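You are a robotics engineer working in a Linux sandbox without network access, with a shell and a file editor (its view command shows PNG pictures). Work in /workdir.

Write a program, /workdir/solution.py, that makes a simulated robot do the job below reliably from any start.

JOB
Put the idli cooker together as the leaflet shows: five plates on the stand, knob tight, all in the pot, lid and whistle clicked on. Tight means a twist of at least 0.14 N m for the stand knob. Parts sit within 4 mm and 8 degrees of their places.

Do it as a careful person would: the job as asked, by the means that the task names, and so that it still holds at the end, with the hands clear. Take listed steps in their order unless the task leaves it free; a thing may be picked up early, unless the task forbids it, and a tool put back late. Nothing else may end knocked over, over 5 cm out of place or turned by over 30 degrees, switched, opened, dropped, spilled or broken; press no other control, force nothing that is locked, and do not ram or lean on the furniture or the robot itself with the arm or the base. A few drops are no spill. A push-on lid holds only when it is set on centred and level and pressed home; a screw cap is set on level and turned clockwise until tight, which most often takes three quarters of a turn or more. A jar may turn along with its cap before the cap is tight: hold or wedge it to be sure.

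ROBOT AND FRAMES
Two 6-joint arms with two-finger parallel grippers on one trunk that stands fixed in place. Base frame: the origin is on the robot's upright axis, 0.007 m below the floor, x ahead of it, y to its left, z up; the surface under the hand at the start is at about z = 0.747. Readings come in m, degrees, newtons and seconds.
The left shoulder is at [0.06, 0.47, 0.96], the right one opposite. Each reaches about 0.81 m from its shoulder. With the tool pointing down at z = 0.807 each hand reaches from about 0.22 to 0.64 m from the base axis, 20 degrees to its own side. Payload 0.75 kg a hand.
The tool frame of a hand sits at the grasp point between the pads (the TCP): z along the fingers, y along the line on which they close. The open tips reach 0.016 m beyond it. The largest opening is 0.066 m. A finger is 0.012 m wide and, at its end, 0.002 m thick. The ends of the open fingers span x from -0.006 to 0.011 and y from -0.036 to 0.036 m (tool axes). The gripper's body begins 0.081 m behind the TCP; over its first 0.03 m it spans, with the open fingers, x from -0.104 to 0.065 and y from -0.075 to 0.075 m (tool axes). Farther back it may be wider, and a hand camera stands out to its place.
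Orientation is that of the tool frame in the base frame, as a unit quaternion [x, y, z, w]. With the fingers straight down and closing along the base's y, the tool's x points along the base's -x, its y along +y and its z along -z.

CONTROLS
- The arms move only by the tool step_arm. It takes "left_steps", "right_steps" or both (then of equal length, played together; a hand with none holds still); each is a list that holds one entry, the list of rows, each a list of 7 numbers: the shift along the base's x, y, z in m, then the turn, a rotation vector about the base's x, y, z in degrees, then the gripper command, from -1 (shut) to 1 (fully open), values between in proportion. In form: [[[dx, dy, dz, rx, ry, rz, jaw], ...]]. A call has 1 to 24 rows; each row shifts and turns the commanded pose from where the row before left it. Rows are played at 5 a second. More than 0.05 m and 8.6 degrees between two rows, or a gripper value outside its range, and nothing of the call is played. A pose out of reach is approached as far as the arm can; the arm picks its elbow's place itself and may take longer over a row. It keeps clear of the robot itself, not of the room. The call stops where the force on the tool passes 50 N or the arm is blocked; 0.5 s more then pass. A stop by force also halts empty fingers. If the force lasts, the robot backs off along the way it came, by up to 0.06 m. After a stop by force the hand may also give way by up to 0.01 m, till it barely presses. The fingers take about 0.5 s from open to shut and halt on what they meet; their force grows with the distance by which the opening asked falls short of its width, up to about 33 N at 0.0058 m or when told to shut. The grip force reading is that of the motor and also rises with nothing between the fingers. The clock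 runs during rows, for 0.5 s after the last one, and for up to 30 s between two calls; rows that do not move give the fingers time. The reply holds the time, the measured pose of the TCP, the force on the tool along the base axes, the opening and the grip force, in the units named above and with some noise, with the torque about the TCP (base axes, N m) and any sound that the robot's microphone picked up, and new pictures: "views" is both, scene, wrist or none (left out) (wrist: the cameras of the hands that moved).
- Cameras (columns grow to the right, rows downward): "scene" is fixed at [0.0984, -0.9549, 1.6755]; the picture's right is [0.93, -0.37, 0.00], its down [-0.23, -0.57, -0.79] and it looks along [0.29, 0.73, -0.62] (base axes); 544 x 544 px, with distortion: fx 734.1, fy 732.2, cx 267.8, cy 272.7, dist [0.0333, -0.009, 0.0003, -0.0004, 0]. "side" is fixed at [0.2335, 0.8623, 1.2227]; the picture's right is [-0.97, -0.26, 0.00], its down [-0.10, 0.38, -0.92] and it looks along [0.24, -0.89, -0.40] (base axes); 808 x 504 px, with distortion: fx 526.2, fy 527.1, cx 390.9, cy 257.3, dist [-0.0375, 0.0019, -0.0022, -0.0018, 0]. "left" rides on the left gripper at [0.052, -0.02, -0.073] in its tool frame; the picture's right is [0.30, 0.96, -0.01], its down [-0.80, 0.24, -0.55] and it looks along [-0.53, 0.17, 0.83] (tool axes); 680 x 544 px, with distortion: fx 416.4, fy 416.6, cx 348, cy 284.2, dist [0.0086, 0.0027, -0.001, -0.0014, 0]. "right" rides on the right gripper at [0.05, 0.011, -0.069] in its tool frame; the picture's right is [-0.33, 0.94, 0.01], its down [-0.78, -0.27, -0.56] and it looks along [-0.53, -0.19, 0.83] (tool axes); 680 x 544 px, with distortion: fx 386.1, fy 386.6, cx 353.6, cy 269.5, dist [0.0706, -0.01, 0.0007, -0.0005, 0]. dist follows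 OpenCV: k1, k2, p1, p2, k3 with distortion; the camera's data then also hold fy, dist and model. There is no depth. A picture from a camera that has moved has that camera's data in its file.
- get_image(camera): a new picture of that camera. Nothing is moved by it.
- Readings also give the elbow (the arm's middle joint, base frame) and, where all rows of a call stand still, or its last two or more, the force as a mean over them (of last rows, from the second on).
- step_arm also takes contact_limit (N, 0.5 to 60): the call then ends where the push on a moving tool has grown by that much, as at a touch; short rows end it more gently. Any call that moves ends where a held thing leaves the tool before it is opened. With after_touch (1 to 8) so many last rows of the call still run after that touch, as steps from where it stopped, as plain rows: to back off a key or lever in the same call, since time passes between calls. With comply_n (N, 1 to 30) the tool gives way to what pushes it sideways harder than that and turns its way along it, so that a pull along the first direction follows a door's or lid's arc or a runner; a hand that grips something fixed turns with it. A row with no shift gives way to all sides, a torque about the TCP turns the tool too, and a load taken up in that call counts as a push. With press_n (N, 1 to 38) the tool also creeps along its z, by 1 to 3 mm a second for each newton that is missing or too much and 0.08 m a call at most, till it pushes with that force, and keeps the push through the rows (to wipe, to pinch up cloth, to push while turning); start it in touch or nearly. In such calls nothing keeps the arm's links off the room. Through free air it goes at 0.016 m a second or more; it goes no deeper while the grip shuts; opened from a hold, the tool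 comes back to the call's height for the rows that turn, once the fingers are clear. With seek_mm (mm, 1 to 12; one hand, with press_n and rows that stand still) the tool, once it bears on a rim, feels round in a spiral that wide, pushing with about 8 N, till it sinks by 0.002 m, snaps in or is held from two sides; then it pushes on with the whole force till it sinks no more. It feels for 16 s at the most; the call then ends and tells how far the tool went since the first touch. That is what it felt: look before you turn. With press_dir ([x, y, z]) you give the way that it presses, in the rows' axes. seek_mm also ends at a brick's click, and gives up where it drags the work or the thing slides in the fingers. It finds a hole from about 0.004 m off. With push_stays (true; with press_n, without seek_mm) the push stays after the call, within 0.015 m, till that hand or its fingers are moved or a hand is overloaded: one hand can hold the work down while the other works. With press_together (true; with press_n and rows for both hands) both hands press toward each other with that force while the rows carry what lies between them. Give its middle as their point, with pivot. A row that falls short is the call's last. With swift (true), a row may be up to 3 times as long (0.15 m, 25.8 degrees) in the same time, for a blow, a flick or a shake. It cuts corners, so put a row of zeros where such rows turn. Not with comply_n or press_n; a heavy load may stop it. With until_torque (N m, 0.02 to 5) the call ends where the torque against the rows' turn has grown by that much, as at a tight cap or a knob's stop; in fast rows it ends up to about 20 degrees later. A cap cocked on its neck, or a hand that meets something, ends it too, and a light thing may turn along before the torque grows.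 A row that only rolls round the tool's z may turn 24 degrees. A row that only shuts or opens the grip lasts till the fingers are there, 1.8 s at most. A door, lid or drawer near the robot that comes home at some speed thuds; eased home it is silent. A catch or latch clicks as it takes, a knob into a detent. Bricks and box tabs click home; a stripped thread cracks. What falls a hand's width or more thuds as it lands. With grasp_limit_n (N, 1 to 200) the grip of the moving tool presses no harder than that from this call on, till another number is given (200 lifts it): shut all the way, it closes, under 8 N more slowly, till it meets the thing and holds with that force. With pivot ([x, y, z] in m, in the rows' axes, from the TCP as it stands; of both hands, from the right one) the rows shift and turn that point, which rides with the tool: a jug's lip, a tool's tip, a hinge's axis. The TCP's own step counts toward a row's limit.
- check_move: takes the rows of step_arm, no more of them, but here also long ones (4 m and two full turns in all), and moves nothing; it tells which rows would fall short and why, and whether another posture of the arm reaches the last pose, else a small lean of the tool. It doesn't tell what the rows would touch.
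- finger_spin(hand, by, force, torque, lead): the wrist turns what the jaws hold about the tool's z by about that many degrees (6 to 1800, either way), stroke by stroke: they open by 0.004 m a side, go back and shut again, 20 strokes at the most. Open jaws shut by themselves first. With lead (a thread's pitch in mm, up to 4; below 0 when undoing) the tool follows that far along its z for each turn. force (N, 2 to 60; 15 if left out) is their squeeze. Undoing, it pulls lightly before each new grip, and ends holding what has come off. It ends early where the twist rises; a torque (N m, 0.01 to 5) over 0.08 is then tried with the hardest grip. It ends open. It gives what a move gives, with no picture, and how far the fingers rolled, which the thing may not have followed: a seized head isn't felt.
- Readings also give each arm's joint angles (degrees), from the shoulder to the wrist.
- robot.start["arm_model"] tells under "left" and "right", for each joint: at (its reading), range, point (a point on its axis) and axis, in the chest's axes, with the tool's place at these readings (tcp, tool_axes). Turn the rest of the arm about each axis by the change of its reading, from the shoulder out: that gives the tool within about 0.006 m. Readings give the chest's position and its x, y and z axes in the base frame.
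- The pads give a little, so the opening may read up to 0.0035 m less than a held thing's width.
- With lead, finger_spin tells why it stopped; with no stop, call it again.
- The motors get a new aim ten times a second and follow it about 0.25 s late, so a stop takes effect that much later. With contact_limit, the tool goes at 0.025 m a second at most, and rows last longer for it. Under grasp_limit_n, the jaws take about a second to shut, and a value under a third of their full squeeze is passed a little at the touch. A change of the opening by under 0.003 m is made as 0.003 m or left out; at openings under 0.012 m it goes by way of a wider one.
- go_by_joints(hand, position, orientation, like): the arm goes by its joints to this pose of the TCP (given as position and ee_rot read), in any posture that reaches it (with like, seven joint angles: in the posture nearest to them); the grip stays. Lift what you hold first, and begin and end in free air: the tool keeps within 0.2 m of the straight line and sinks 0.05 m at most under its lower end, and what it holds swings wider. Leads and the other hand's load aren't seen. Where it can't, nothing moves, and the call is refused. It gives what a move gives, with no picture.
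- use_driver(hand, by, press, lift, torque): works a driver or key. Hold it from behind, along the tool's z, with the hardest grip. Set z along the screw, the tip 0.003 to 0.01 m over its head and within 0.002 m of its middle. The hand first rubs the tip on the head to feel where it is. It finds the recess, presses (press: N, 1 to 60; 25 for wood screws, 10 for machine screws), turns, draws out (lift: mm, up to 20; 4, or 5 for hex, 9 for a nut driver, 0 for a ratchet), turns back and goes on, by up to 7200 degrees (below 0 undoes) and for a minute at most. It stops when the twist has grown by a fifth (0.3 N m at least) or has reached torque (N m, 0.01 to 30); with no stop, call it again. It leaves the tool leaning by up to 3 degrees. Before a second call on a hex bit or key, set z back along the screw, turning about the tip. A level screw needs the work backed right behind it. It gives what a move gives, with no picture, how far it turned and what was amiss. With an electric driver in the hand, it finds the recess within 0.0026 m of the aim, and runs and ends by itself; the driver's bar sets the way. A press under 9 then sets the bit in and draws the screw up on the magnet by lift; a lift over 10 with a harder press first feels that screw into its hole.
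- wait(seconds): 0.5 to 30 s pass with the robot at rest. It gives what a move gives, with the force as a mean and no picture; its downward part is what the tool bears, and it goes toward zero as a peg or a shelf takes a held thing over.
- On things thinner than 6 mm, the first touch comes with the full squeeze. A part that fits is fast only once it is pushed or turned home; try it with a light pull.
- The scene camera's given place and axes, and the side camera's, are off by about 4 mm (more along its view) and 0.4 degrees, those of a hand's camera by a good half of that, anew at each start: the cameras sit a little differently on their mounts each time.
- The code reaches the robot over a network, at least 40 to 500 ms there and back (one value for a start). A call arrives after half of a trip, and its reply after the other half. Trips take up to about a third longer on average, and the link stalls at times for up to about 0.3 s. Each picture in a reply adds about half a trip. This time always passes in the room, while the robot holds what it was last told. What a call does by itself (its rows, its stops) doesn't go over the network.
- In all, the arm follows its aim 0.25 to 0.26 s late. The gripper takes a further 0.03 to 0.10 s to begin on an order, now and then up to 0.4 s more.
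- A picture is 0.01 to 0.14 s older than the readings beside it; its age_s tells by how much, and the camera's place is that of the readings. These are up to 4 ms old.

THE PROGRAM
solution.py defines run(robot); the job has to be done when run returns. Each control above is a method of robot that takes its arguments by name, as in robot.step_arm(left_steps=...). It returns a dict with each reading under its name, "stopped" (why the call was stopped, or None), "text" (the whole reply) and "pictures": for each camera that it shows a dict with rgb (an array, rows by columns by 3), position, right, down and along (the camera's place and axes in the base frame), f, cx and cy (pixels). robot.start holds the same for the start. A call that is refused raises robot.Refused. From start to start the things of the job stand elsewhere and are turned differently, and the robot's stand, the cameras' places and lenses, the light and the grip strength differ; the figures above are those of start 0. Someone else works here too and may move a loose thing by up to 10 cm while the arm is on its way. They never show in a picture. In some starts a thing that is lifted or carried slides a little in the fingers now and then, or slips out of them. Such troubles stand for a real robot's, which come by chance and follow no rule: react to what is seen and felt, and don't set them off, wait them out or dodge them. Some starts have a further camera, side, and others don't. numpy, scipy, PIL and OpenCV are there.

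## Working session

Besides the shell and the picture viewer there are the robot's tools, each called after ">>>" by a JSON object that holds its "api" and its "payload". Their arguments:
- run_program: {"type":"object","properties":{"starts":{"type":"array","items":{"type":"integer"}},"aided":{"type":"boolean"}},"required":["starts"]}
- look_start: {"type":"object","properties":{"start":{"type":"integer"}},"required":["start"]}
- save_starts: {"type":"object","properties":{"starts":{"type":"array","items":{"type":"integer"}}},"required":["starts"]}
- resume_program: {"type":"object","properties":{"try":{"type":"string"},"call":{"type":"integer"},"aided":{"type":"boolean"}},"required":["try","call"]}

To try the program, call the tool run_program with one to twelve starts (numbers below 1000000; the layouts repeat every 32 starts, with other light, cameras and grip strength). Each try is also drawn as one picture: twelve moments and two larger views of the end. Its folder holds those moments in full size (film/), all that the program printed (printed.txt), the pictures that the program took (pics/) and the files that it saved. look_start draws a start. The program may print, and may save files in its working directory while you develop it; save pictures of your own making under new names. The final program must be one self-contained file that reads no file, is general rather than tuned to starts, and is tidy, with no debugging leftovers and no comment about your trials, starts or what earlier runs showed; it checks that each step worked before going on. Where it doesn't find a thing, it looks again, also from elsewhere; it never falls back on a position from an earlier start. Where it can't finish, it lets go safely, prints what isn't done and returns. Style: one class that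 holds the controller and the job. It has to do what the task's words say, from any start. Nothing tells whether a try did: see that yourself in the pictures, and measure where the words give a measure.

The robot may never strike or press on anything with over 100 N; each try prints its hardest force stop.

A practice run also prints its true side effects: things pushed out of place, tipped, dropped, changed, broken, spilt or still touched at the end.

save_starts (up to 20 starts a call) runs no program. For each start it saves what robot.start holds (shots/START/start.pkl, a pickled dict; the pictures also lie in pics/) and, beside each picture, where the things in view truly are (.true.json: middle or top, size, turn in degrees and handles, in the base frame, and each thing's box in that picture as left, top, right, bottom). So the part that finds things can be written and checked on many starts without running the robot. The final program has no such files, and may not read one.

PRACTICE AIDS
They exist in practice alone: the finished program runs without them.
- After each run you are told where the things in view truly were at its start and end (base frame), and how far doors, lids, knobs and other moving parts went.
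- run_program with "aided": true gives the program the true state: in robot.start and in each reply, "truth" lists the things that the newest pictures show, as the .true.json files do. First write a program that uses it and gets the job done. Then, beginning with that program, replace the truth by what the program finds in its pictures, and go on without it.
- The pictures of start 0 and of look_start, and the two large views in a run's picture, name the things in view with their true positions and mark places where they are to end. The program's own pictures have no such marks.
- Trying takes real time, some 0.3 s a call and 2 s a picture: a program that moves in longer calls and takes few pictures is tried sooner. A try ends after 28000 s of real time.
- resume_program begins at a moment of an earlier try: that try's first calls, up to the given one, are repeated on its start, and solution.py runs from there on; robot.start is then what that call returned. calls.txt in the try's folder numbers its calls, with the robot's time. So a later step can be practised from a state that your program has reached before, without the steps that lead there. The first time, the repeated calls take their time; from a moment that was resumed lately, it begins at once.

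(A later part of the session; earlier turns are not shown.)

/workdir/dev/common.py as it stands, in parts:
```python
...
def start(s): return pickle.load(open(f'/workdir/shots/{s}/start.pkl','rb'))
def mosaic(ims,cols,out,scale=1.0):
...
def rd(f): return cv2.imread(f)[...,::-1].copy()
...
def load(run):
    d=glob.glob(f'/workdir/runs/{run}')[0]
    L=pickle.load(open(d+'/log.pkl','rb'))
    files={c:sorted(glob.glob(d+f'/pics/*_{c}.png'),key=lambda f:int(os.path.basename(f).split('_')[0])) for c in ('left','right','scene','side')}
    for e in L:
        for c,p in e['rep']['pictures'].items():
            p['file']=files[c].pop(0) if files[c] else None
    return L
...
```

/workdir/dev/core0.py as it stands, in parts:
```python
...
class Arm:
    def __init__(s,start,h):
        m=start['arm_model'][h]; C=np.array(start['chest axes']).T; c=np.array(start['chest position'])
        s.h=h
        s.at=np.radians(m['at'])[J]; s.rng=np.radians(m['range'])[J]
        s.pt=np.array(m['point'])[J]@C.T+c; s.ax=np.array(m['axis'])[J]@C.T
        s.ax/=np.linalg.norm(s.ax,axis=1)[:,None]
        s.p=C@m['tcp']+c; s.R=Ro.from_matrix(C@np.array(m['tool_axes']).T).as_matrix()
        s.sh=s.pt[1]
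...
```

```bash
mkdir -p /workdir/src; cd /workdir/src; cat > p1_geo.py <<'E'


# ---------------------------------------------------------------- geometry

def rot(vec):
    """Rotation matrices of rotation vectors (radians)."""
    vec = np.asarray(vec, float)
    return Rotation.from_rotvec(vec.reshape(-1, 3)).as_matrix().reshape(vec.shape[:-1] + (3, 3))


def rotvec(mat):
    return Rotation.from_matrix(mat).as_rotvec()


def frame(pos=(0, 0, 0), mat=np.eye(3)):
    """4 x 4 poses from positions and rotation matrices."""
    pos, mat = np.asarray(pos, float), np.asarray(mat, float)
    out = np.zeros(np.broadcast_shapes(pos.shape[:-1], mat.shape[:-2]) + (4, 4))
    out[..., :3, :3], out[..., :3, 3], out[..., 3, 3] = mat, pos, 1
    return out


def upright(pos, yaw=0.0):
    return frame(pos, rot([0, 0, yaw]))


def apply(pose, points):
    return np.asarray(points, float) @ pose[:3, :3].T + pose[:3, 3]


def nudged(pose, step):
    """The pose shifted by step[:3] and turned in place by step[3:]."""
    step = np.asarray(step, float)
    return frame(pose[..., :3, 3] + step[..., :3], rot(step[..., 3:]) @ pose[..., :3, :3])


def raised(pose, height):
    return frame([0, 0, height]) @ pose


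def gap(a, b):
    """The step that takes pose b to pose a."""
    turn = rotvec(a[..., :3, :3] @ np.swapaxes(b[..., :3, :3], -1, -2))
    return np.concatenate([a[..., :3, 3] - b[..., :3, 3], turn], -1)


def wrap(angle, period=2 * np.pi):
    return (angle + period / 2) % period - period / 2


def yaw_of(pose):
    return np.arctan2(pose[1, 0] - pose[0, 1], pose[0, 0] + pose[1, 1])


def tilt_of(pose):
    return np.arccos(np.clip(pose[2, 2], -1, 1))


def apart(a, b):
    """Level distance between two poses."""
    return norm(a[:2, 3] - b[:2, 3])


def circle(radius, height, count):
    a = np.arange(count) * 2 * np.pi / count
    return np.c_[radius * np.cos(a), radius * np.sin(a), np.full(count, height)]


# -------------------------------------------------------------- kinematics

def read_arm(start, hand):
    """The arm's chain in the base frame."""
    model = start["arm_model"][hand]
    chest = frame(start["chest position"], np.array(start["chest axes"]).T)
    axes = np.array(model["axis"])[JOINTS] @ chest[:3, :3].T
    tool = frame(model["tcp"], rot(rotvec(np.array(model["tool_axes"]).T)))
    points = apply(chest, np.array(model["point"])[JOINTS])
    return Record(name=hand, at=np.radians(model["at"])[JOINTS], points=points,
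                  limits=np.radians(model["range"])[JOINTS], shoulder=points[1],
                  axes=axes / norm(axes, axis=1)[:, None], tool=chest @ tool)


def chain(arm, q):
    """Tool poses, and each joint's point and axis, for joint angles q."""
    q = np.asarray(q, float)
    turns = rot((q - arm.at)[..., None] * arm.axes)
    links = frame(arm.points - (turns @ arm.points[..., None])[..., 0], turns)
    for i in range(1, 6):
        links[..., i, :, :] = links[..., i - 1, :, :] @ links[..., i, :, :]
    points = (links[..., :3, :3] @ arm.points[..., None])[..., 0] + links[..., :3, 3]
    axes = (links[..., :3, :3] @ arm.axes[..., None])[..., 0]
    return links[..., 5, :, :] @ arm.tool, points, axes


def jacobian(arm, q):
    tool, points, axes = chain(arm, q)
    return np.vstack([np.cross(axes, tool[:3, 3] - points).T, axes.T])


def gravity_torques(arm, q):
    """Rough torques of the links' own weight on the joints."""
    tool, points, axes = chain(arm, q)
    ends = np.concatenate([points[..., 1:, :], tool[..., None, :3, 3]], -2)
    weights = 9.81 * LINK_MASSES
    beyond = np.triu(np.ones((6, 6))) * weights
    moments = beyond @ ((points + ends) / 2) - beyond.sum(1)[:, None] * points
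    return (axes * np.cross(moments, [0, 0, -1])).sum(-1)


def true_tool(arm, q, faults, torques=None):
    """Where the tool truly is at readings q, given the arm's faults (see FAULT_SPREAD)."""
    torques = gravity_torques(arm, q) if torques is None else torques
    angles = (q + faults[..., 12:18] + faults[..., 18:24] * np.sin(q)
              + faults[..., 24:30] * np.cos(q) + faults[..., 30:36] * torques
              + faults[..., 36:42] * np.tanh(torques / 0.05))
    seat = nudged(frame(arm.shoulder), faults[..., 6:12]) @ frame(-arm.shoulder)
    return seat @ chain(arm, angles)[0]


def solve_joints(arm, tool):
    """Joint angles (elbow up, wrist bent down) for tool poses, and whether they reach them."""
    side = arm.axes[0, 2]
    upper = norm(arm.points[2] - arm.points[1])
    fore = norm(arm.points[4] - arm.points[2])
    wrist = tool[..., :3, 3] - norm(arm.tool[:3, 3] - arm.points[4]) * tool[..., :3, 2] - arm.shoulder
    heading = np.arctan2(wrist[..., 1], wrist[..., 0])
    span = norm(wrist, axis=-1)
    rise = np.arcsin(wrist[..., 2] / span)
    at_shoulder = np.arccos(np.clip((upper**2 + span**2 - fore**2) / (2 * upper * span), -1, 1))
    bend = np.arccos(np.clip((span**2 - upper**2 - fore**2) / (2 * upper * fore), -1, 1))
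    pitch = bend - rise - at_shoulder
    forearm = rot(heading[..., None] * [0, 0, 1]) @ rot(pitch[..., None] * [0, 1, 0])
    m = np.swapaxes(forearm, -1, -2) @ tool[..., :3, :3]
    crank = np.arccos((arm.points[2] - arm.points[1])[2] / upper) - arm.at[1]
    q = np.stack([side * heading, np.pi / 2 - rise - at_shoulder - crank, bend + crank,
                  side * np.arctan2(m[..., 1, 2], -m[..., 2, 2]), np.arccos(np.clip(m[..., 0, 2], -1, 1)),
                  side * np.arctan2(m[..., 0, 1], -m[..., 0, 0])], -1)
    return q, span < upper + fore
E
cat > p0_head.py <<'E'
"""Puts the idli cooker together: five plates on the stand, knob tight, all in the pot,
lid and whistle clicked on."""
from types import SimpleNamespace as Record

import cv2
import numpy as np
from numpy.linalg import inv, norm
from scipy.spatial import cKDTree
from scipy.spatial.transform import Rotation

MM, DEG = 1e-3, np.pi / 180
JOINTS = [0, 1, 3, 4, 5, 6]
LINK_MASSES = np.array([0, 0.8, 0.32, 0.41, 0.12, 0.65])
FAULT_SPREAD = np.r_[
    np.array([2, 2, 2]) * MM, np.array([.3, .3, .3]) * DEG,      # camera on its bracket
    np.array([4, 4, 4]) * MM, np.array([.3, .3, .3]) * DEG,      # shoulder on the trunk
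    np.array([.7, .7, .7, 1.5, 2.5, 2.5]) * DEG,                 # joints' zeros
    np.full(12, .3) * DEG,                                       # once-a-turn errors
    np.array([.01, .1, .2, .5, .5, .01]) * DEG,                  # give per N m
    np.array([.01, .01, .01, .1, .1, .01]) * DEG]                # play
FACE, HUB_TOP = 10.5 * MM, 30.3 * MM
HOLES = np.array([[r * MM * np.cos(a * DEG), r * MM * np.sin(a * DEG), FACE]
                  for a, row in ((120, (32.7, 41.8, 50.9)), (240, (32.7, 41.8, 50.9)), (0, (32.7, 50.9)))
                  for r in row] + [[0, 0, HUB_TOP - 1.2 * MM]])
E
cat > p2_vis.py <<'E'


# ------------------------------------------------------------------ vision

def to_pixels(view, points):
    """Pixels of points given in the camera's frame."""
    depth = np.maximum(points[..., 2], 1e-3)
    x, y = points[..., 0] / depth, points[..., 1] / depth
    r = np.minimum(x * x + y * y, 3)
    k1, k2, p1, p2, k3 = view.dist
    radial = 1 + r * (k1 + r * (k2 + r * k3))
    a, b = np.clip(x, -2, 2), np.clip(y, -2, 2)
    return np.stack([x * radial + 2 * p1 * a * b + p2 * (r + 2 * a * a),
                     y * radial + p1 * (r + 2 * b * b) + 2 * p2 * a * b], -1) * view.focal + view.centre


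def project(view, points):
    return to_pixels(view, apply(inv(view.pose), points))


def on_level(view, pixels, height):
    """Where the rays through the pixels meet the level plane at that height."""
    lens = np.array([[view.focal[0], 0, view.centre[0]], [0, view.focal[1], view.centre[1]], [0, 0, 1]])
    flat = cv2.undistortPoints(np.array(pixels, float).reshape(-1, 1, 2), lens, view.dist).reshape(-1, 2)
    rays = np.c_[flat, np.ones(len(flat))] @ view.pose[:3, :3].T
    return view.pose[:3, 3] + rays * ((height - view.pose[2, 3]) / np.minimum(rays[:, 2], -1e-3))[:, None]


def dark_spots(rgb):
    """Column, row and size of each small dark spot on a lighter ground."""
    grey = rgb.astype(np.float32).mean(2)
    logs = np.log(grey + 12)
    sizes = (1.2, 1.7, 2.4, 3.4, 4.8, 6.8, 9.6)
    layers = []
    for size in sizes:
        soft = cv2.GaussianBlur(logs, (0, 0), size)
        xx, yy = cv2.Sobel(soft, -1, 2, 0, ksize=1), cv2.Sobel(soft, -1, 0, 2, ksize=1)
        xy = cv2.Sobel(soft, -1, 1, 1, ksize=3) / 4
        layers.append(size * size * ((xx + yy) / 2 - np.hypot((xx - yy) / 2, xy)))
    layers = np.array(layers)
    best = layers.max(0)
    spots = []
    for y, x in zip(*np.nonzero((best == cv2.dilate(best, np.ones((5, 5)))) & (best > 0.045))):
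        size = sizes[layers[:, y, x].argmax()]
        r = int(size * 2.2 + 1.5)
        if not (r <= x < grey.shape[1] - r and r <= y < grey.shape[0] - r):
            continue
        patch = grey[y - r:y + r + 1, x - r:x + r + 1]
        dy, dx = np.mgrid[-r:r + 1, -r:r + 1]
        reach = np.hypot(dx, dy)
        around = patch[(reach > r - 1) & (reach <= r + 0.3)]
        low, high = patch[reach <= size + 0.5].min(), np.median(around)
        if high < max(30, low + 5) or around.min() < low + 0.45 * (high - low):
            continue
        weight = np.clip((high - patch) / (high - low) - 0.3, 0, 0.5) * (reach <= r)
        spots.append([x + np.average(dx, weights=weight), y + np.average(dy, weights=weight), size])
    return np.array(spots).reshape(-1, 3)


def fit_pose(view, pose, points, pixels, normals, guess, spread, scale, soft=0.6, rounds=5):
    """Robustly moves a pose till its model points meet the pixels along the normals.

    Gives the pose, the misses in pixels and the information matrix of the fit."""
    steps = np.vstack([np.zeros(6), np.eye(6) * 1e-6])
    back = inv(view.pose)
    for _ in range(rounds + 1):
        local = back @ nudged(pose, steps)
        seen = to_pixels(view, scale * points @ np.swapaxes(local[:, :3, :3], 1, 2) + local[:, None, :3, 3])
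        misses = ((seen - pixels) * normals).sum(-1)
        slopes = (misses[1:] - misses[0]) / 1e-6
        weighted = slopes / (1 + (misses[0] / soft) ** 2) / PIXEL_NOISE**2
        info, last = weighted @ slopes.T, pose
        pull = weighted @ misses[0] + gap(pose, guess) / spread**2
        pose = nudged(pose, -np.linalg.solve(info + np.diag(spread**-2.0), pull))
    return last, misses[0], info


def match_holes(view, guess, scale, spread, slack=3.5 * MM):
    """Fits a plate to the dark spots near where its holes should be."""
    pose, found = guess, None
    if not len(view.spots):
        return None
    for reach in (slack, 2.5 * MM, 1.2 * MM):
        places = apply(pose, scale * HOLES)
        density = view.focal[0] / np.maximum(apply(inv(view.pose), places)[:, 2], 0.02)
        miss = norm(project(view, places)[:, None] - view.spots[:, :2], axis=2)
        size = np.maximum(HOLE_SIZES * density, 1.2)[:, None]
        miss[(view.spots[:, 2] > 2.1 * size) | (view.spots[:, 2] < 0.35 * size)] = np.inf
        hit = np.nonzero(miss.min(1) < np.maximum(reach * density, 1.5))[0]
        if len(hit) < 4:
            return None
        pixels = view.spots[miss.argmin(1)[hit], :2]
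        marks = np.repeat(HOLES[hit], 2, 0), np.repeat(pixels, 2, 0), np.tile(np.eye(2), (len(hit), 1))
        pose, misses, info = fit_pose(view, pose, *marks, guess, spread, scale, soft=reach * density.mean() / 2)
        good = norm(misses.reshape(-1, 2), axis=1) < np.maximum(0.7, 0.35 * MM * density[hit])
        found = Record(pose=pose, info=info, holes=hit[good], marks=marks, miss=np.sqrt(np.mean(misses**2)))
    return found


def find_plates(view, floor, scale):
    """All plates in a picture, starting from their rows of three holes."""
    if len(view.spots) < 6:
        return []
    spots = on_level(view, view.spots[:, :2], floor + FACE)
    spots = spots[(norm(spots - view.pose[:3, 3], axis=1) < 0.5) & (spots[:, 0] < 0.8), :2]
    if len(spots) < 6:
        return []
    tree, guesses = cKDTree(spots), []
    for i, j in tree.query_pairs(24 * MM):
        middle, along = (spots[i] + spots[j]) / 2, spots[j] - spots[i]
        if norm(along) < 14 * MM or tree.query(middle)[0] > 1.3 * MM:
            continue
        for out in (along, -along):
            centre = middle - out * 41.8 / 18.2
            for row in (120 * DEG, 240 * DEG):
                pose = upright([*centre, floor], np.arctan2(out[1], out[0]) - row)
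                size = norm(along) / (18.2 * MM)
                near, which = tree.query(apply(pose, size * HOLES[:8])[:, :2])
                if len(set(which[near < 14 * MM])) >= 5:
                    eye = view.pose[:3, 3]
                    pose[:3, 3] = eye + (pose[:3, 3] + [0, 0, FACE] - eye) * scale / size - [0, 0, FACE]
                    guesses.append((np.minimum(near, 10 * MM).sum(), pose, np.r_[out, 0] / norm(out)))
    spread = np.r_[np.full(3, 0.03), np.full(3, 0.25)]
    plates = []
    for _, pose, along in sorted(guesses, key=lambda g: g[0])[:40]:
        if any(apart(pose, p.pose) < 0.1 and len(p.holes) >= 8 for p in plates):
            continue
        across, pivot = np.cross([0, 0, 1], along), pose[:3, 3] + [0, 0, FACE] + along * 41.8 * MM * scale
        leans = np.array([a * along + b * across for a in LEANS for b in LEANS])
        tries = frame(pivot, rot(leans)) @ frame(-pivot) @ pose
        local = inv(view.pose) @ tries
        pixels = to_pixels(view, scale * HOLES @ np.swapaxes(local[:, :3, :3], 1, 2) + local[:, None, :3, 3])
        near = cKDTree(view.spots[:, :2]).query(pixels)[0]
        plate = match_holes(view, tries[np.minimum(near, 8).sum(1).argmin()], scale, spread)
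        if plate and len(plate.holes) >= 7 and tilt_of(plate.pose) < 30 * DEG:
            plates.append(plate)
    kept = []
    for plate in sorted(plates, key=lambda p: p.miss - len(p.holes)):
        if all(apart(plate.pose, other.pose) > 0.06 for other in kept):
            kept.append(plate)
    return kept
E
cat >> p0_head.py <<'E'
HOLE_SIZES = np.r_[np.full(8, 1.1), 2.2] * MM
LEANS = np.arange(-15, 16, 5) * DEG
PIXEL_NOISE = 0.2
E
cd ../dev; cat > lib.py <<'E'
import os
os.environ['OMP_NUM_THREADS']='1'; os.environ['OPENBLAS_NUM_THREADS']='1'
from common import *
for _f in sorted(glob.glob('/workdir/src/p*.py')): exec(compile(open(_f).read(),_f,'exec'))
np.set_printoptions(linewidth=220,suppress=True,precision=2)
def mkview(p):
    rgb=p['rgb'] if p.get('rgb') is not None else rd(p['file'])
    T=frame(p['position'],rot(rotvec(np.array([p['right'],p['down'],p['along']]).T)))
    return Record(rgb=rgb,read=T,pose=T,focal=np.array([p['f'],p['fy']]),centre=np.array([p['cx'],p['cy']]),dist=np.array(p['dist'],float),spots=dark_spots(rgb))
E
cat > b1.py <<'E'
from lib import *
import time
st=start(3)
for h in ('left','right'):
    A=read_arm(st,h); q=np.radians([[30,20,80,25,60,-70],[10,-20,120,-40,100,150]])
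    print(np.degrees(solve_joints(A,chain(A,q)[0])[0]-q))
OUT={}
for s in (0,4,12,17,25,30):
    L=load(f'005_start{s}'); T=[t for t in L[0]['rep']['truth'] if t['name']=='idli plate']
    obs=[];t0=time.time(); exp=0
    for k,e in enumerate(L):
        if 'left' not in e['rep']['pictures']: continue
        v=mkview(e['rep']['pictures']['left']); v.q=np.radians(e['rep']['left_joint angles'])[JOINTS]; v.k=k; v.file=e['rep']['pictures']['left']['file']
        for p in find_plates(v,0.753,1.01):
            d=[norm(p.pose[:2,3]-t['centre'][:2]) for t in T]; i=np.argmin(d)
            p.i=i;p.v=v; p.d=d[i]; p.dy=np.degrees(wrap(yaw_of(p.pose)-np.radians(T[i]['yaw']-90))); obs.append(p)
        v.rgb=None
    print(s,len(obs),'t',time.time()-t0,'holes',np.bincount([len(p.holes) for p in obs])[7:],'miss',np.percentile([p.miss for p in obs],[50,90,100]),'d',max(p.d for p in obs),'dy',max(abs(p.dy) for p in obs))
    OUT[s]=(L[0]['rep'],obs)
pickle.dump(OUT,open('ba2.pkl','wb'))
E
python3 b1.py
```

```text
[[ 0.    0.02 -0.04  0.05  0.    0.01]
 [ 0.03  0.02  0.   -0.02  0.03  0.06]]
[[-0.02 -0.    0.01  0.05 -0.03  0.01]
 [ 0.01  0.02  0.   -0.01  0.03  0.08]]
0 117 t 3.420644760131836 holes [10 20 87] miss [0.08 0.11 0.16] d 0.021035971734089862 dy 122.32512591813378
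4 102 t 3.437572479248047 holes [17 27 58] miss [0.07 0.09 0.16] d 0.01964303201002897 dy 121.46234221266418
12 110 t 3.8573453426361084 holes [16 10 84] miss [0.07 0.11 0.25] d 0.024804674994106126 dy 122.1913962586708
17 112 t 3.791347026824951 holes [17  8 87] miss [0.07 0.11 0.2 ] d 0.01605060796190647 dy 121.42761100496732
25 111 t 3.6476328372955322 holes [15 13 83] miss [0.08 0.11 0.14] d 0.012149686262811083 dy 120.74929269909624
30 128 t 3.542881488800049 holes [11 19 98] miss [0.06 0.09 0.17] d 0.027377396374026936 dy 117.7303325084688
```

```bash
cd /workdir/src; cat > p3_cal.py <<'E'


# ------------------------------------------------------------- calibration

def whitener(info, floor):
    """Square root of an information matrix after adding independent noise."""
    capped = np.linalg.solve(np.eye(6) + info * floor**2, info)
    values, vectors = np.linalg.eigh((capped + capped.T) / 2)
    return np.sqrt(np.maximum(values, 0))[:, None] * vectors.T


def calibrate(arms, sightings, scale, board):
    """Adjusts the arms' faults, the parts' size, the board's height and the places where
    things were sighted so that all sightings agree. Gives the size and the height."""
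    places = list({id(s.place): s.place for s in sightings}.values())
    index = {id(p): i for i, p in enumerate(places)}
    count = len(FAULT_SPREAD)
    first = len(arms) * count + 2
    steps = np.vstack([np.zeros(count + 1), np.eye(count + 1) * 1e-6])
    for soft in (30, 10, 4, 3, 3):
        size = first + 6 * len(places)
        normal, pull = np.zeros((size, size)), np.zeros(size)

        def add(columns, slopes, miss, robust=True):
            weight = 1 / (1 + miss @ miss / soft**2) if robust else 1
            normal[np.ix_(columns, columns)] += weight * slopes.T @ slopes
            pull[columns] += weight * slopes.T @ miss

        add([0, 1], np.diag([1 / 0.03, 1 / 0.02]), np.array([(scale - 1) / 0.03, 0]), False)
        for number, arm in enumerate(arms):
            own = 2 + number * count + np.arange(count)
            add(own, np.diag(1 / FAULT_SPREAD), arm.faults / FAULT_SPREAD, False)
            seen = [s for s in sightings if s.arm is arm]
            if not seen:
                continue
            faults = (arm.faults + steps[:, 1:])[:, None]
            relative = np.array([s.relative for s in seen])
            relative = frame(relative[:, :3, 3] * (scale + steps[:, :1, None]), relative[:, :3, :3])
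            poses = (true_tool(arm, np.array([s.q for s in seen]), faults)
                     @ nudged(np.array([s.mount for s in seen]), faults[..., :6]) @ relative)
            target = np.broadcast_to([s.place.pose for s in seen], poses.shape)
            misses = gap(poses.reshape(-1, 4, 4), target.reshape(-1, 4, 4)).reshape(len(steps), -1, 6)
            for k, s in enumerate(seen):
                slopes = np.c_[(misses[1:, k] - misses[0, k]).T / 1e-6, -np.eye(6)]
                s.miss = s.weight @ misses[0, k]
                add(np.r_[0, own, first + 6 * index[id(s.place)] + np.arange(6)], s.weight @ slopes, s.miss)
        for i, place in enumerate(places):
            own = first + 6 * i + np.arange(6)
            add(own, np.eye(6) * 3, np.zeros(6))
            if place.level:
                add(own[3:5], np.eye(2) / (0.1 * DEG), np.array([-place.pose[1, 2], place.pose[0, 2]]) / (0.1 * DEG))
            if place.on_board:
                add([1, own[2]], np.array([[-1, 1]]) / (0.2 * MM), np.array([place.pose[2, 3] - board]) / (0.2 * MM))
        change = -np.linalg.solve(normal, pull)
        scale, board = scale + change[0], board + change[1]
        for number, arm in enumerate(arms):
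            arm.faults = arm.faults + change[2 + number * count:][:count]
        for i, place in enumerate(places):
            place.pose = nudged(place.pose, change[first + 6 * i:][:6])
    return scale, board
E
cd ../dev; cat > b2.py <<'E'
from lib import *
import lib,time
OUT=pickle.load(open('ba2.pkl','rb'))
np.set_printoptions(precision=2,floatmode='fixed',sign=' ')
FL=np.r_[np.full(3,.12*MM),np.full(3,.05*DEG)]
def setup(s):
    st,obs=OUT[s]; A=read_arm(st,'left'); A.faults=np.zeros(42)
    obs=[p for p in obs if abs(p.dy)<20]
    places={}; S=[]
    for p in obs:
        pl=places.setdefault(p.i,Record(pose=upright([*p.pose[:2,3],0.753],yaw_of(p.pose)),level=True,on_board=True))
        rel=inv(p.v.pose)@p.pose; rel[:3,3]/=1.01
        S.append(Record(arm=A,q=p.v.q,mount=inv(chain(A,p.v.q)[0])@p.v.read,relative=rel,place=pl,weight=whitener(p.info,FL),p=p))
    return st,A,places,S
def cam(A,s): return true_tool(A,s.q,A.faults)@nudged(s.mount,A.faults[:6])
if __name__=='__main__':
  for s in OUT:
    st,A,places,S=setup(s); t0=time.time()
    sc,b=calibrate([A],S,1.01,0.753); sc,b=calibrate([A],S,sc,b)
    T=[t for t in st['truth'] if t['name']=='idli plate']; pot=[t for t in st['truth'] if t['name']=='idli pot'][0]
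    px=np.array([np.abs(to_pixels(x.p.v,apply(inv(cam(A,x))@x.place.pose,sc*x.p.marks[0]))-x.p.marks[1]).mean() for x in S])
    print(s,'t%.1f'%(time.time()-t0),'scale %.4f %.4f board %.4f'%(sc,pot['size'][0]/.197,b),T[0]['foot_top_z'][0],'chi',np.percentile([norm(x.miss) for x in S],[50,90,100]),'px',np.percentile(px,[50,90,100]),'xy',np.mean([(places[i].pose[:2,3]-T[i]['centre'][:2])*1000 for i in places],0),'tilt',np.degrees([tilt_of(p.pose) for p in places.values()]))
    f=A.faults; d=np.degrees(f)
    print('   mount',f[:3]*1e3,d[3:6],'base',f[6:9]*1e3,d[9:12],'zero',d[12:18]); print('   sin',d[18:24],'cos',d[24:30],'flex',d[31:35],'lash',d[39:41])
    # shape
    rows=[];rhs=[]
    for x in S:
        M=inv(cam(A,x))@x.place.pose
        for X,u,n in zip(*x.p.marks):
            k=np.argmin(norm(HOLES-X,axis=1)); r=np.zeros(27); u0=to_pixels(x.p.v,apply(M,sc*X))
            r[3*k:3*k+3]=(to_pixels(x.p.v,apply(M,sc*(X+np.eye(3)*1e-6)))-u0)@n/1e-6; rows.append(r); rhs.append((u-u0)@n)
    print('   shape',np.linalg.lstsq(np.array(rows),np.array(rhs))[0].reshape(9,3)[[0,2,8]].ravel()*1e3)
E
python3 b2.py
```

```text
0 t0.3 scale 1.0002 1.0000 board 0.7594 0.758 chi [ 1.34  2.45  4.88] px [ 0.13  0.26  0.56] xy [-4.11  1.24] tilt [ 0.03  0.07  0.02  0.03  0.08]
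   mount [-2.29  1.70  3.84] [-0.18 -0.11 -0.03] base [ 0.00  0.00 -0.00] [ 0.04  0.43 -0.00] zero [ 0.01 -0.28 -0.12 -0.87  1.32  2.34]
   sin [ 0.05  0.15  0.05  0.07  0.06  0.00] cos [ 0.02 -0.05 -0.06  0.30 -0.03  0.01] flex [-0.02  0.01  0.07  0.04] lash [ 0.00 -0.01]
   shape [ 0.01  0.02  0.04  0.02  0.00  0.04 -0.06 -0.05 -0.19]
4 t0.2 scale 1.0387 1.0406 board 0.7621 0.76 chi [ 1.31  2.28  4.73] px [ 0.12  0.25  0.47] xy [-0.43 -3.63] tilt [ 0.10  0.02  0.10  0.07  0.02]
   mount [-1.60 -0.99  1.70] [-0.08 -0.11 -0.00] base [-0.00  0.00  0.00] [-0.08  0.19 -0.01] zero [ 0.06 -0.20 -0.01  1.22 -0.68  0.38]
   sin [ 0.03 -0.03  0.03 -0.07  0.09  0.00] cos [-0.04 -0.11  0.03 -0.12  0.07 -0.05] flex [ 0.01 -0.00 -0.10  0.01] lash [-0.01 -0.02]
   shape [-0.01  0.02  0.01 -0.00  0.01  0.05 -0.00  0.02 -0.16]
12 t0.3 scale 1.0292 1.0254 board 0.7552 0.753 chi [  1.54   2.49  30.09] px [ 0.14  0.23  1.22] xy [-10.09  -3.52] tilt [ 0.04  0.08  0.06  0.09  0.06]
   mount [ 4.02 -0.38 -3.29] [-0.26 -0.29  0.02] base [ 0.00 -0.00 -0.00] [ 0.16  0.23 -0.01] zero [ 0.04  0.36 -0.41  0.44  3.83 -2.43]
   sin [ 0.09 -0.05  0.23  0.17 -0.10  0.01] cos [-0.13 -0.56 -0.30  0.37 -0.27 -0.00] flex [ 0.03 -0.13 -0.14  0.16] lash [ 0.02 -0.01]
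   shape [-0.01  0.01 -0.02  0.01 -0.01 -0.04  0.06 -0.00 -0.15]
17 t0.2 scale 0.9732 0.9746 board 0.7588 0.758 chi [ 1.33  1.99  3.05] px [ 0.12  0.19  0.30] xy [ 2.86  0.80] tilt [ 0.07  0.10  0.04  0.03  0.07]
   mount [-1.45  2.82  0.67] [ 0.20  0.01 -0.09] base [-0.00 -0.00 -0.00] [-0.03  0.10 -0.03] zero [ 0.15 -0.31 -0.08 -0.90 -0.38  1.37]
   sin [ 0.03 -0.00 -0.03  0.07  0.05  0.01] cos [ 0.04  0.22 -0.06  0.05 -0.01  0.01] flex [ 0.03 -0.07  0.01  0.07] lash [ 0.01  0.01]
   shape [-0.01  0.01  0.00 -0.01 -0.00  0.00 -0.02 -0.11 -0.15]
25 t0.2 scale 1.0201 1.0203 board 0.7536 0.754 chi [ 1.35  1.98  3.44] px [ 0.11  0.19  0.35] xy [ 4.32 -3.00] tilt [ 0.08  0.02  0.01  0.08  0.02]
   mount [ 0.88  1.03  1.82] [-0.10 -0.29 -0.01] base [-0.00 -0.00 -0.00] [-0.11 -0.20 -0.01] zero [ 0.06  0.35 -0.33  0.70 -1.05 -0.39]
   sin [ 0.05  0.18 -0.04  0.19 -0.10  0.02] cos [ 0.06  0.01 -0.11 -0.15 -0.16  0.03] flex [-0.01  0.03  0.35  0.13] lash [ 0.00  0.01]
   shape [ 0.01  0.03  0.03  0.04 -0.00  0.05 -0.07 -0.03 -0.15]
30 t0.3 scale 0.9822 0.9848 board 0.7573 0.757 chi [ 1.22  2.26  6.14] px [ 0.11  0.23  0.56] xy [-2.46 -6.75] tilt [ 0.05  0.04  0.08  0.04  0.07]
   mount [ 5.26 -0.01 -6.28] [ 0.14  0.27 -0.06] base [ 0.00  0.00  0.00] [-0.05 -0.04 -0.02] zero [ 0.13 -0.22  0.51  1.53 -0.92  1.57]
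   sin [ 0.08 -0.03 -0.02 -0.08 -0.00  0.01] cos [ 0.11  0.07 -0.02 -0.20 -0.01  0.01] flex [ 0.01 -0.04 -0.11  0.04] lash [ 0.01 -0.01]
   shape [-0.02  0.00  0.02  0.00  0.01 -0.00 -0.02 -0.02 -0.10]
```

```bash
cd /workdir/dev; cat > b3.py <<'E'
from b2 import *
ims=[]
for s in OUT:
    st,A,places,S=setup(s); sc,b=calibrate([A],S,1.01,0.753)
    x=S[-1]; v=x.p.v; files=sorted({y.p.v.file for y in S})
    rgb=np.median([rd(f) for f in files[:25]],0); rgb=(255*(rgb/255)**0.5).astype(np.uint8)
    v.pose=nudged(x.mount,A.faults[:6])
    for sg in (-1,1):
        Z,X=np.mgrid[24:-56:-.2,-30:30:.2]*MM
        u=project(v,np.stack([X,0*X+sg*0.033,Z],-1)).astype(np.float32)
        im=cv2.remap(rgb,u[...,0],u[...,1],cv2.INTER_LINEAR)
        im[20::50,::3]=(255,255,0); im[::3,::50]=(255,255,0); im[120]=(255,0,0); im[:,150]=(255,0,0)
        ims.append(im)
mosaic(ims,6,'m0.png')
E
python3 b3.py
```

```text
(no output)
```

View /workdir/dev/m0.png

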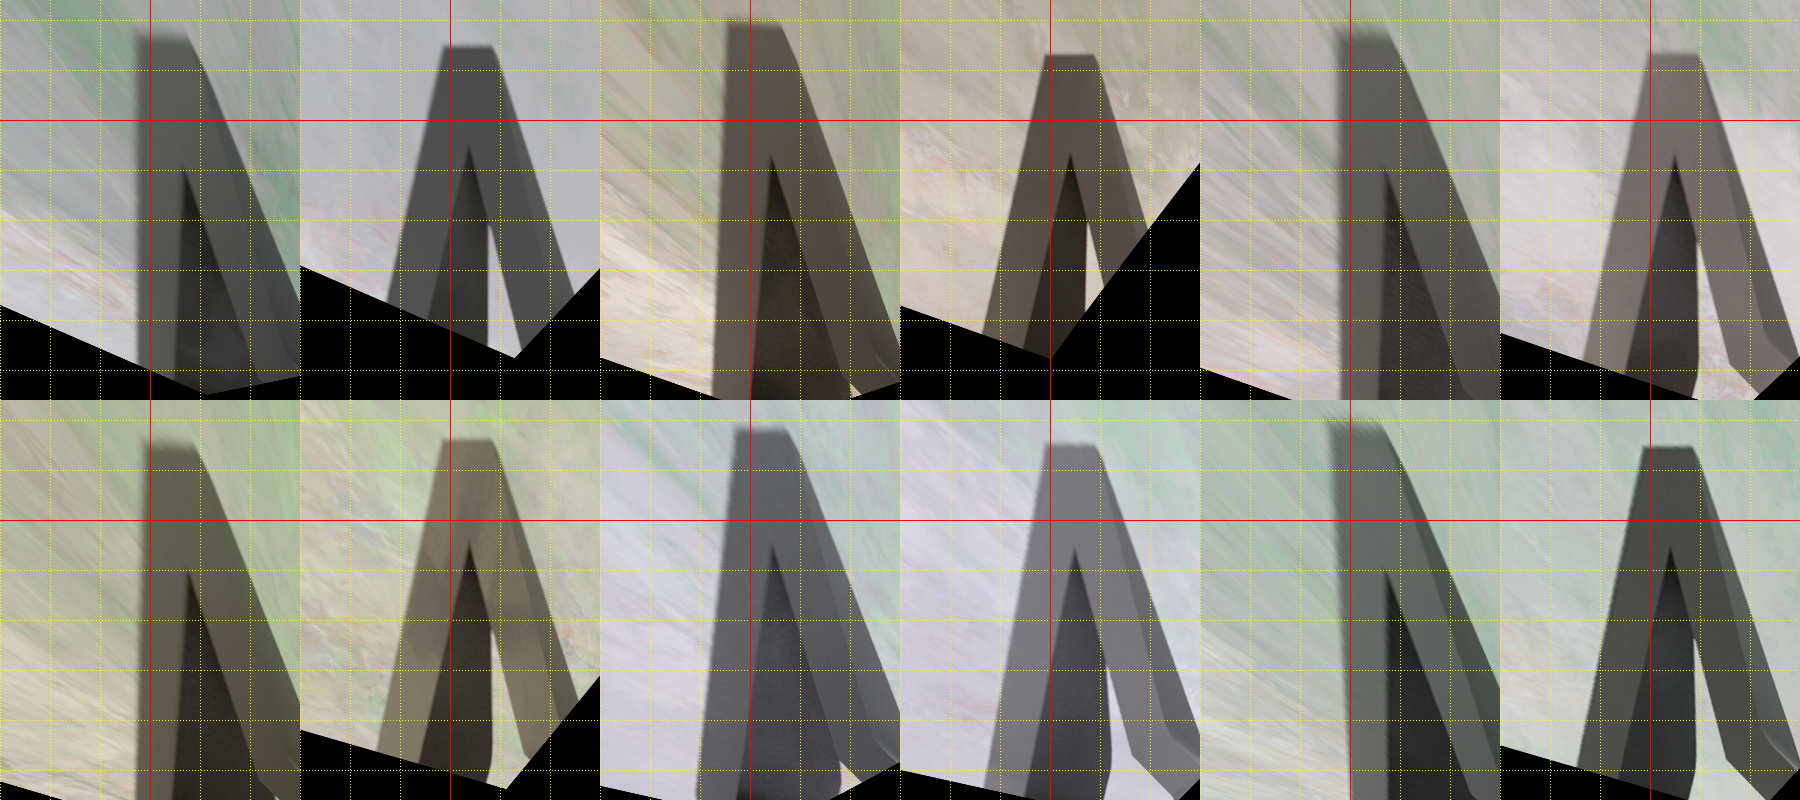

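```bash
cd /workdir/dev; cat > b4.py <<'E'
from lib import *
# orthographic-like views of the gripper from the side cameras
c=[]
for s in range(40):
    st=start(s)
    for cam in ('side','scene'):
      for h in ('left','right'):
        T=frame(st[h+'_position'],Rotation.from_quat(st[h+'_ee_rot']).as_matrix())
        d=apply(inv(T),st['pictures'][cam]['position'])-[0,0,-0.1]
        c.append((abs(d[1])/norm(d),st['pictures'][cam]['f']/norm(d),s,cam,h,T))
c=[x for x in c if x[0]>0.985]; c.sort(key=lambda x:-x[1]); ims=[]
for a,b,s,cam,h,T in c[:3]:
    print(a,b,s,cam,h)
    v=mkview(start(s)['pictures'][cam])
    Z,X=np.mgrid[-260:40:.5,-160:160:.5]*MM
    u=project(v,apply(T,np.stack([X,0*X,Z],-1))).astype(np.float32)
    im=cv2.remap((255*(v.rgb/255)**0.5).astype(np.uint8),u[...,0],u[...,1],cv2.INTER_CUBIC)
    im[::40,::4]=(255,255,0); im[::4,::40]=(255,255,0); im[520]=(255,0,0); im[:,320]=(255,0,0); ims.append(im)
mosaic(ims,3,'m1.png')
E
python3 b4.py
```

```text
0.9872604854877357 1063.8844924522284 13 side right
0.9939267102338322 750.9224680789878 4 side left
0.997348418250402 654.762233412506 12 side left
```

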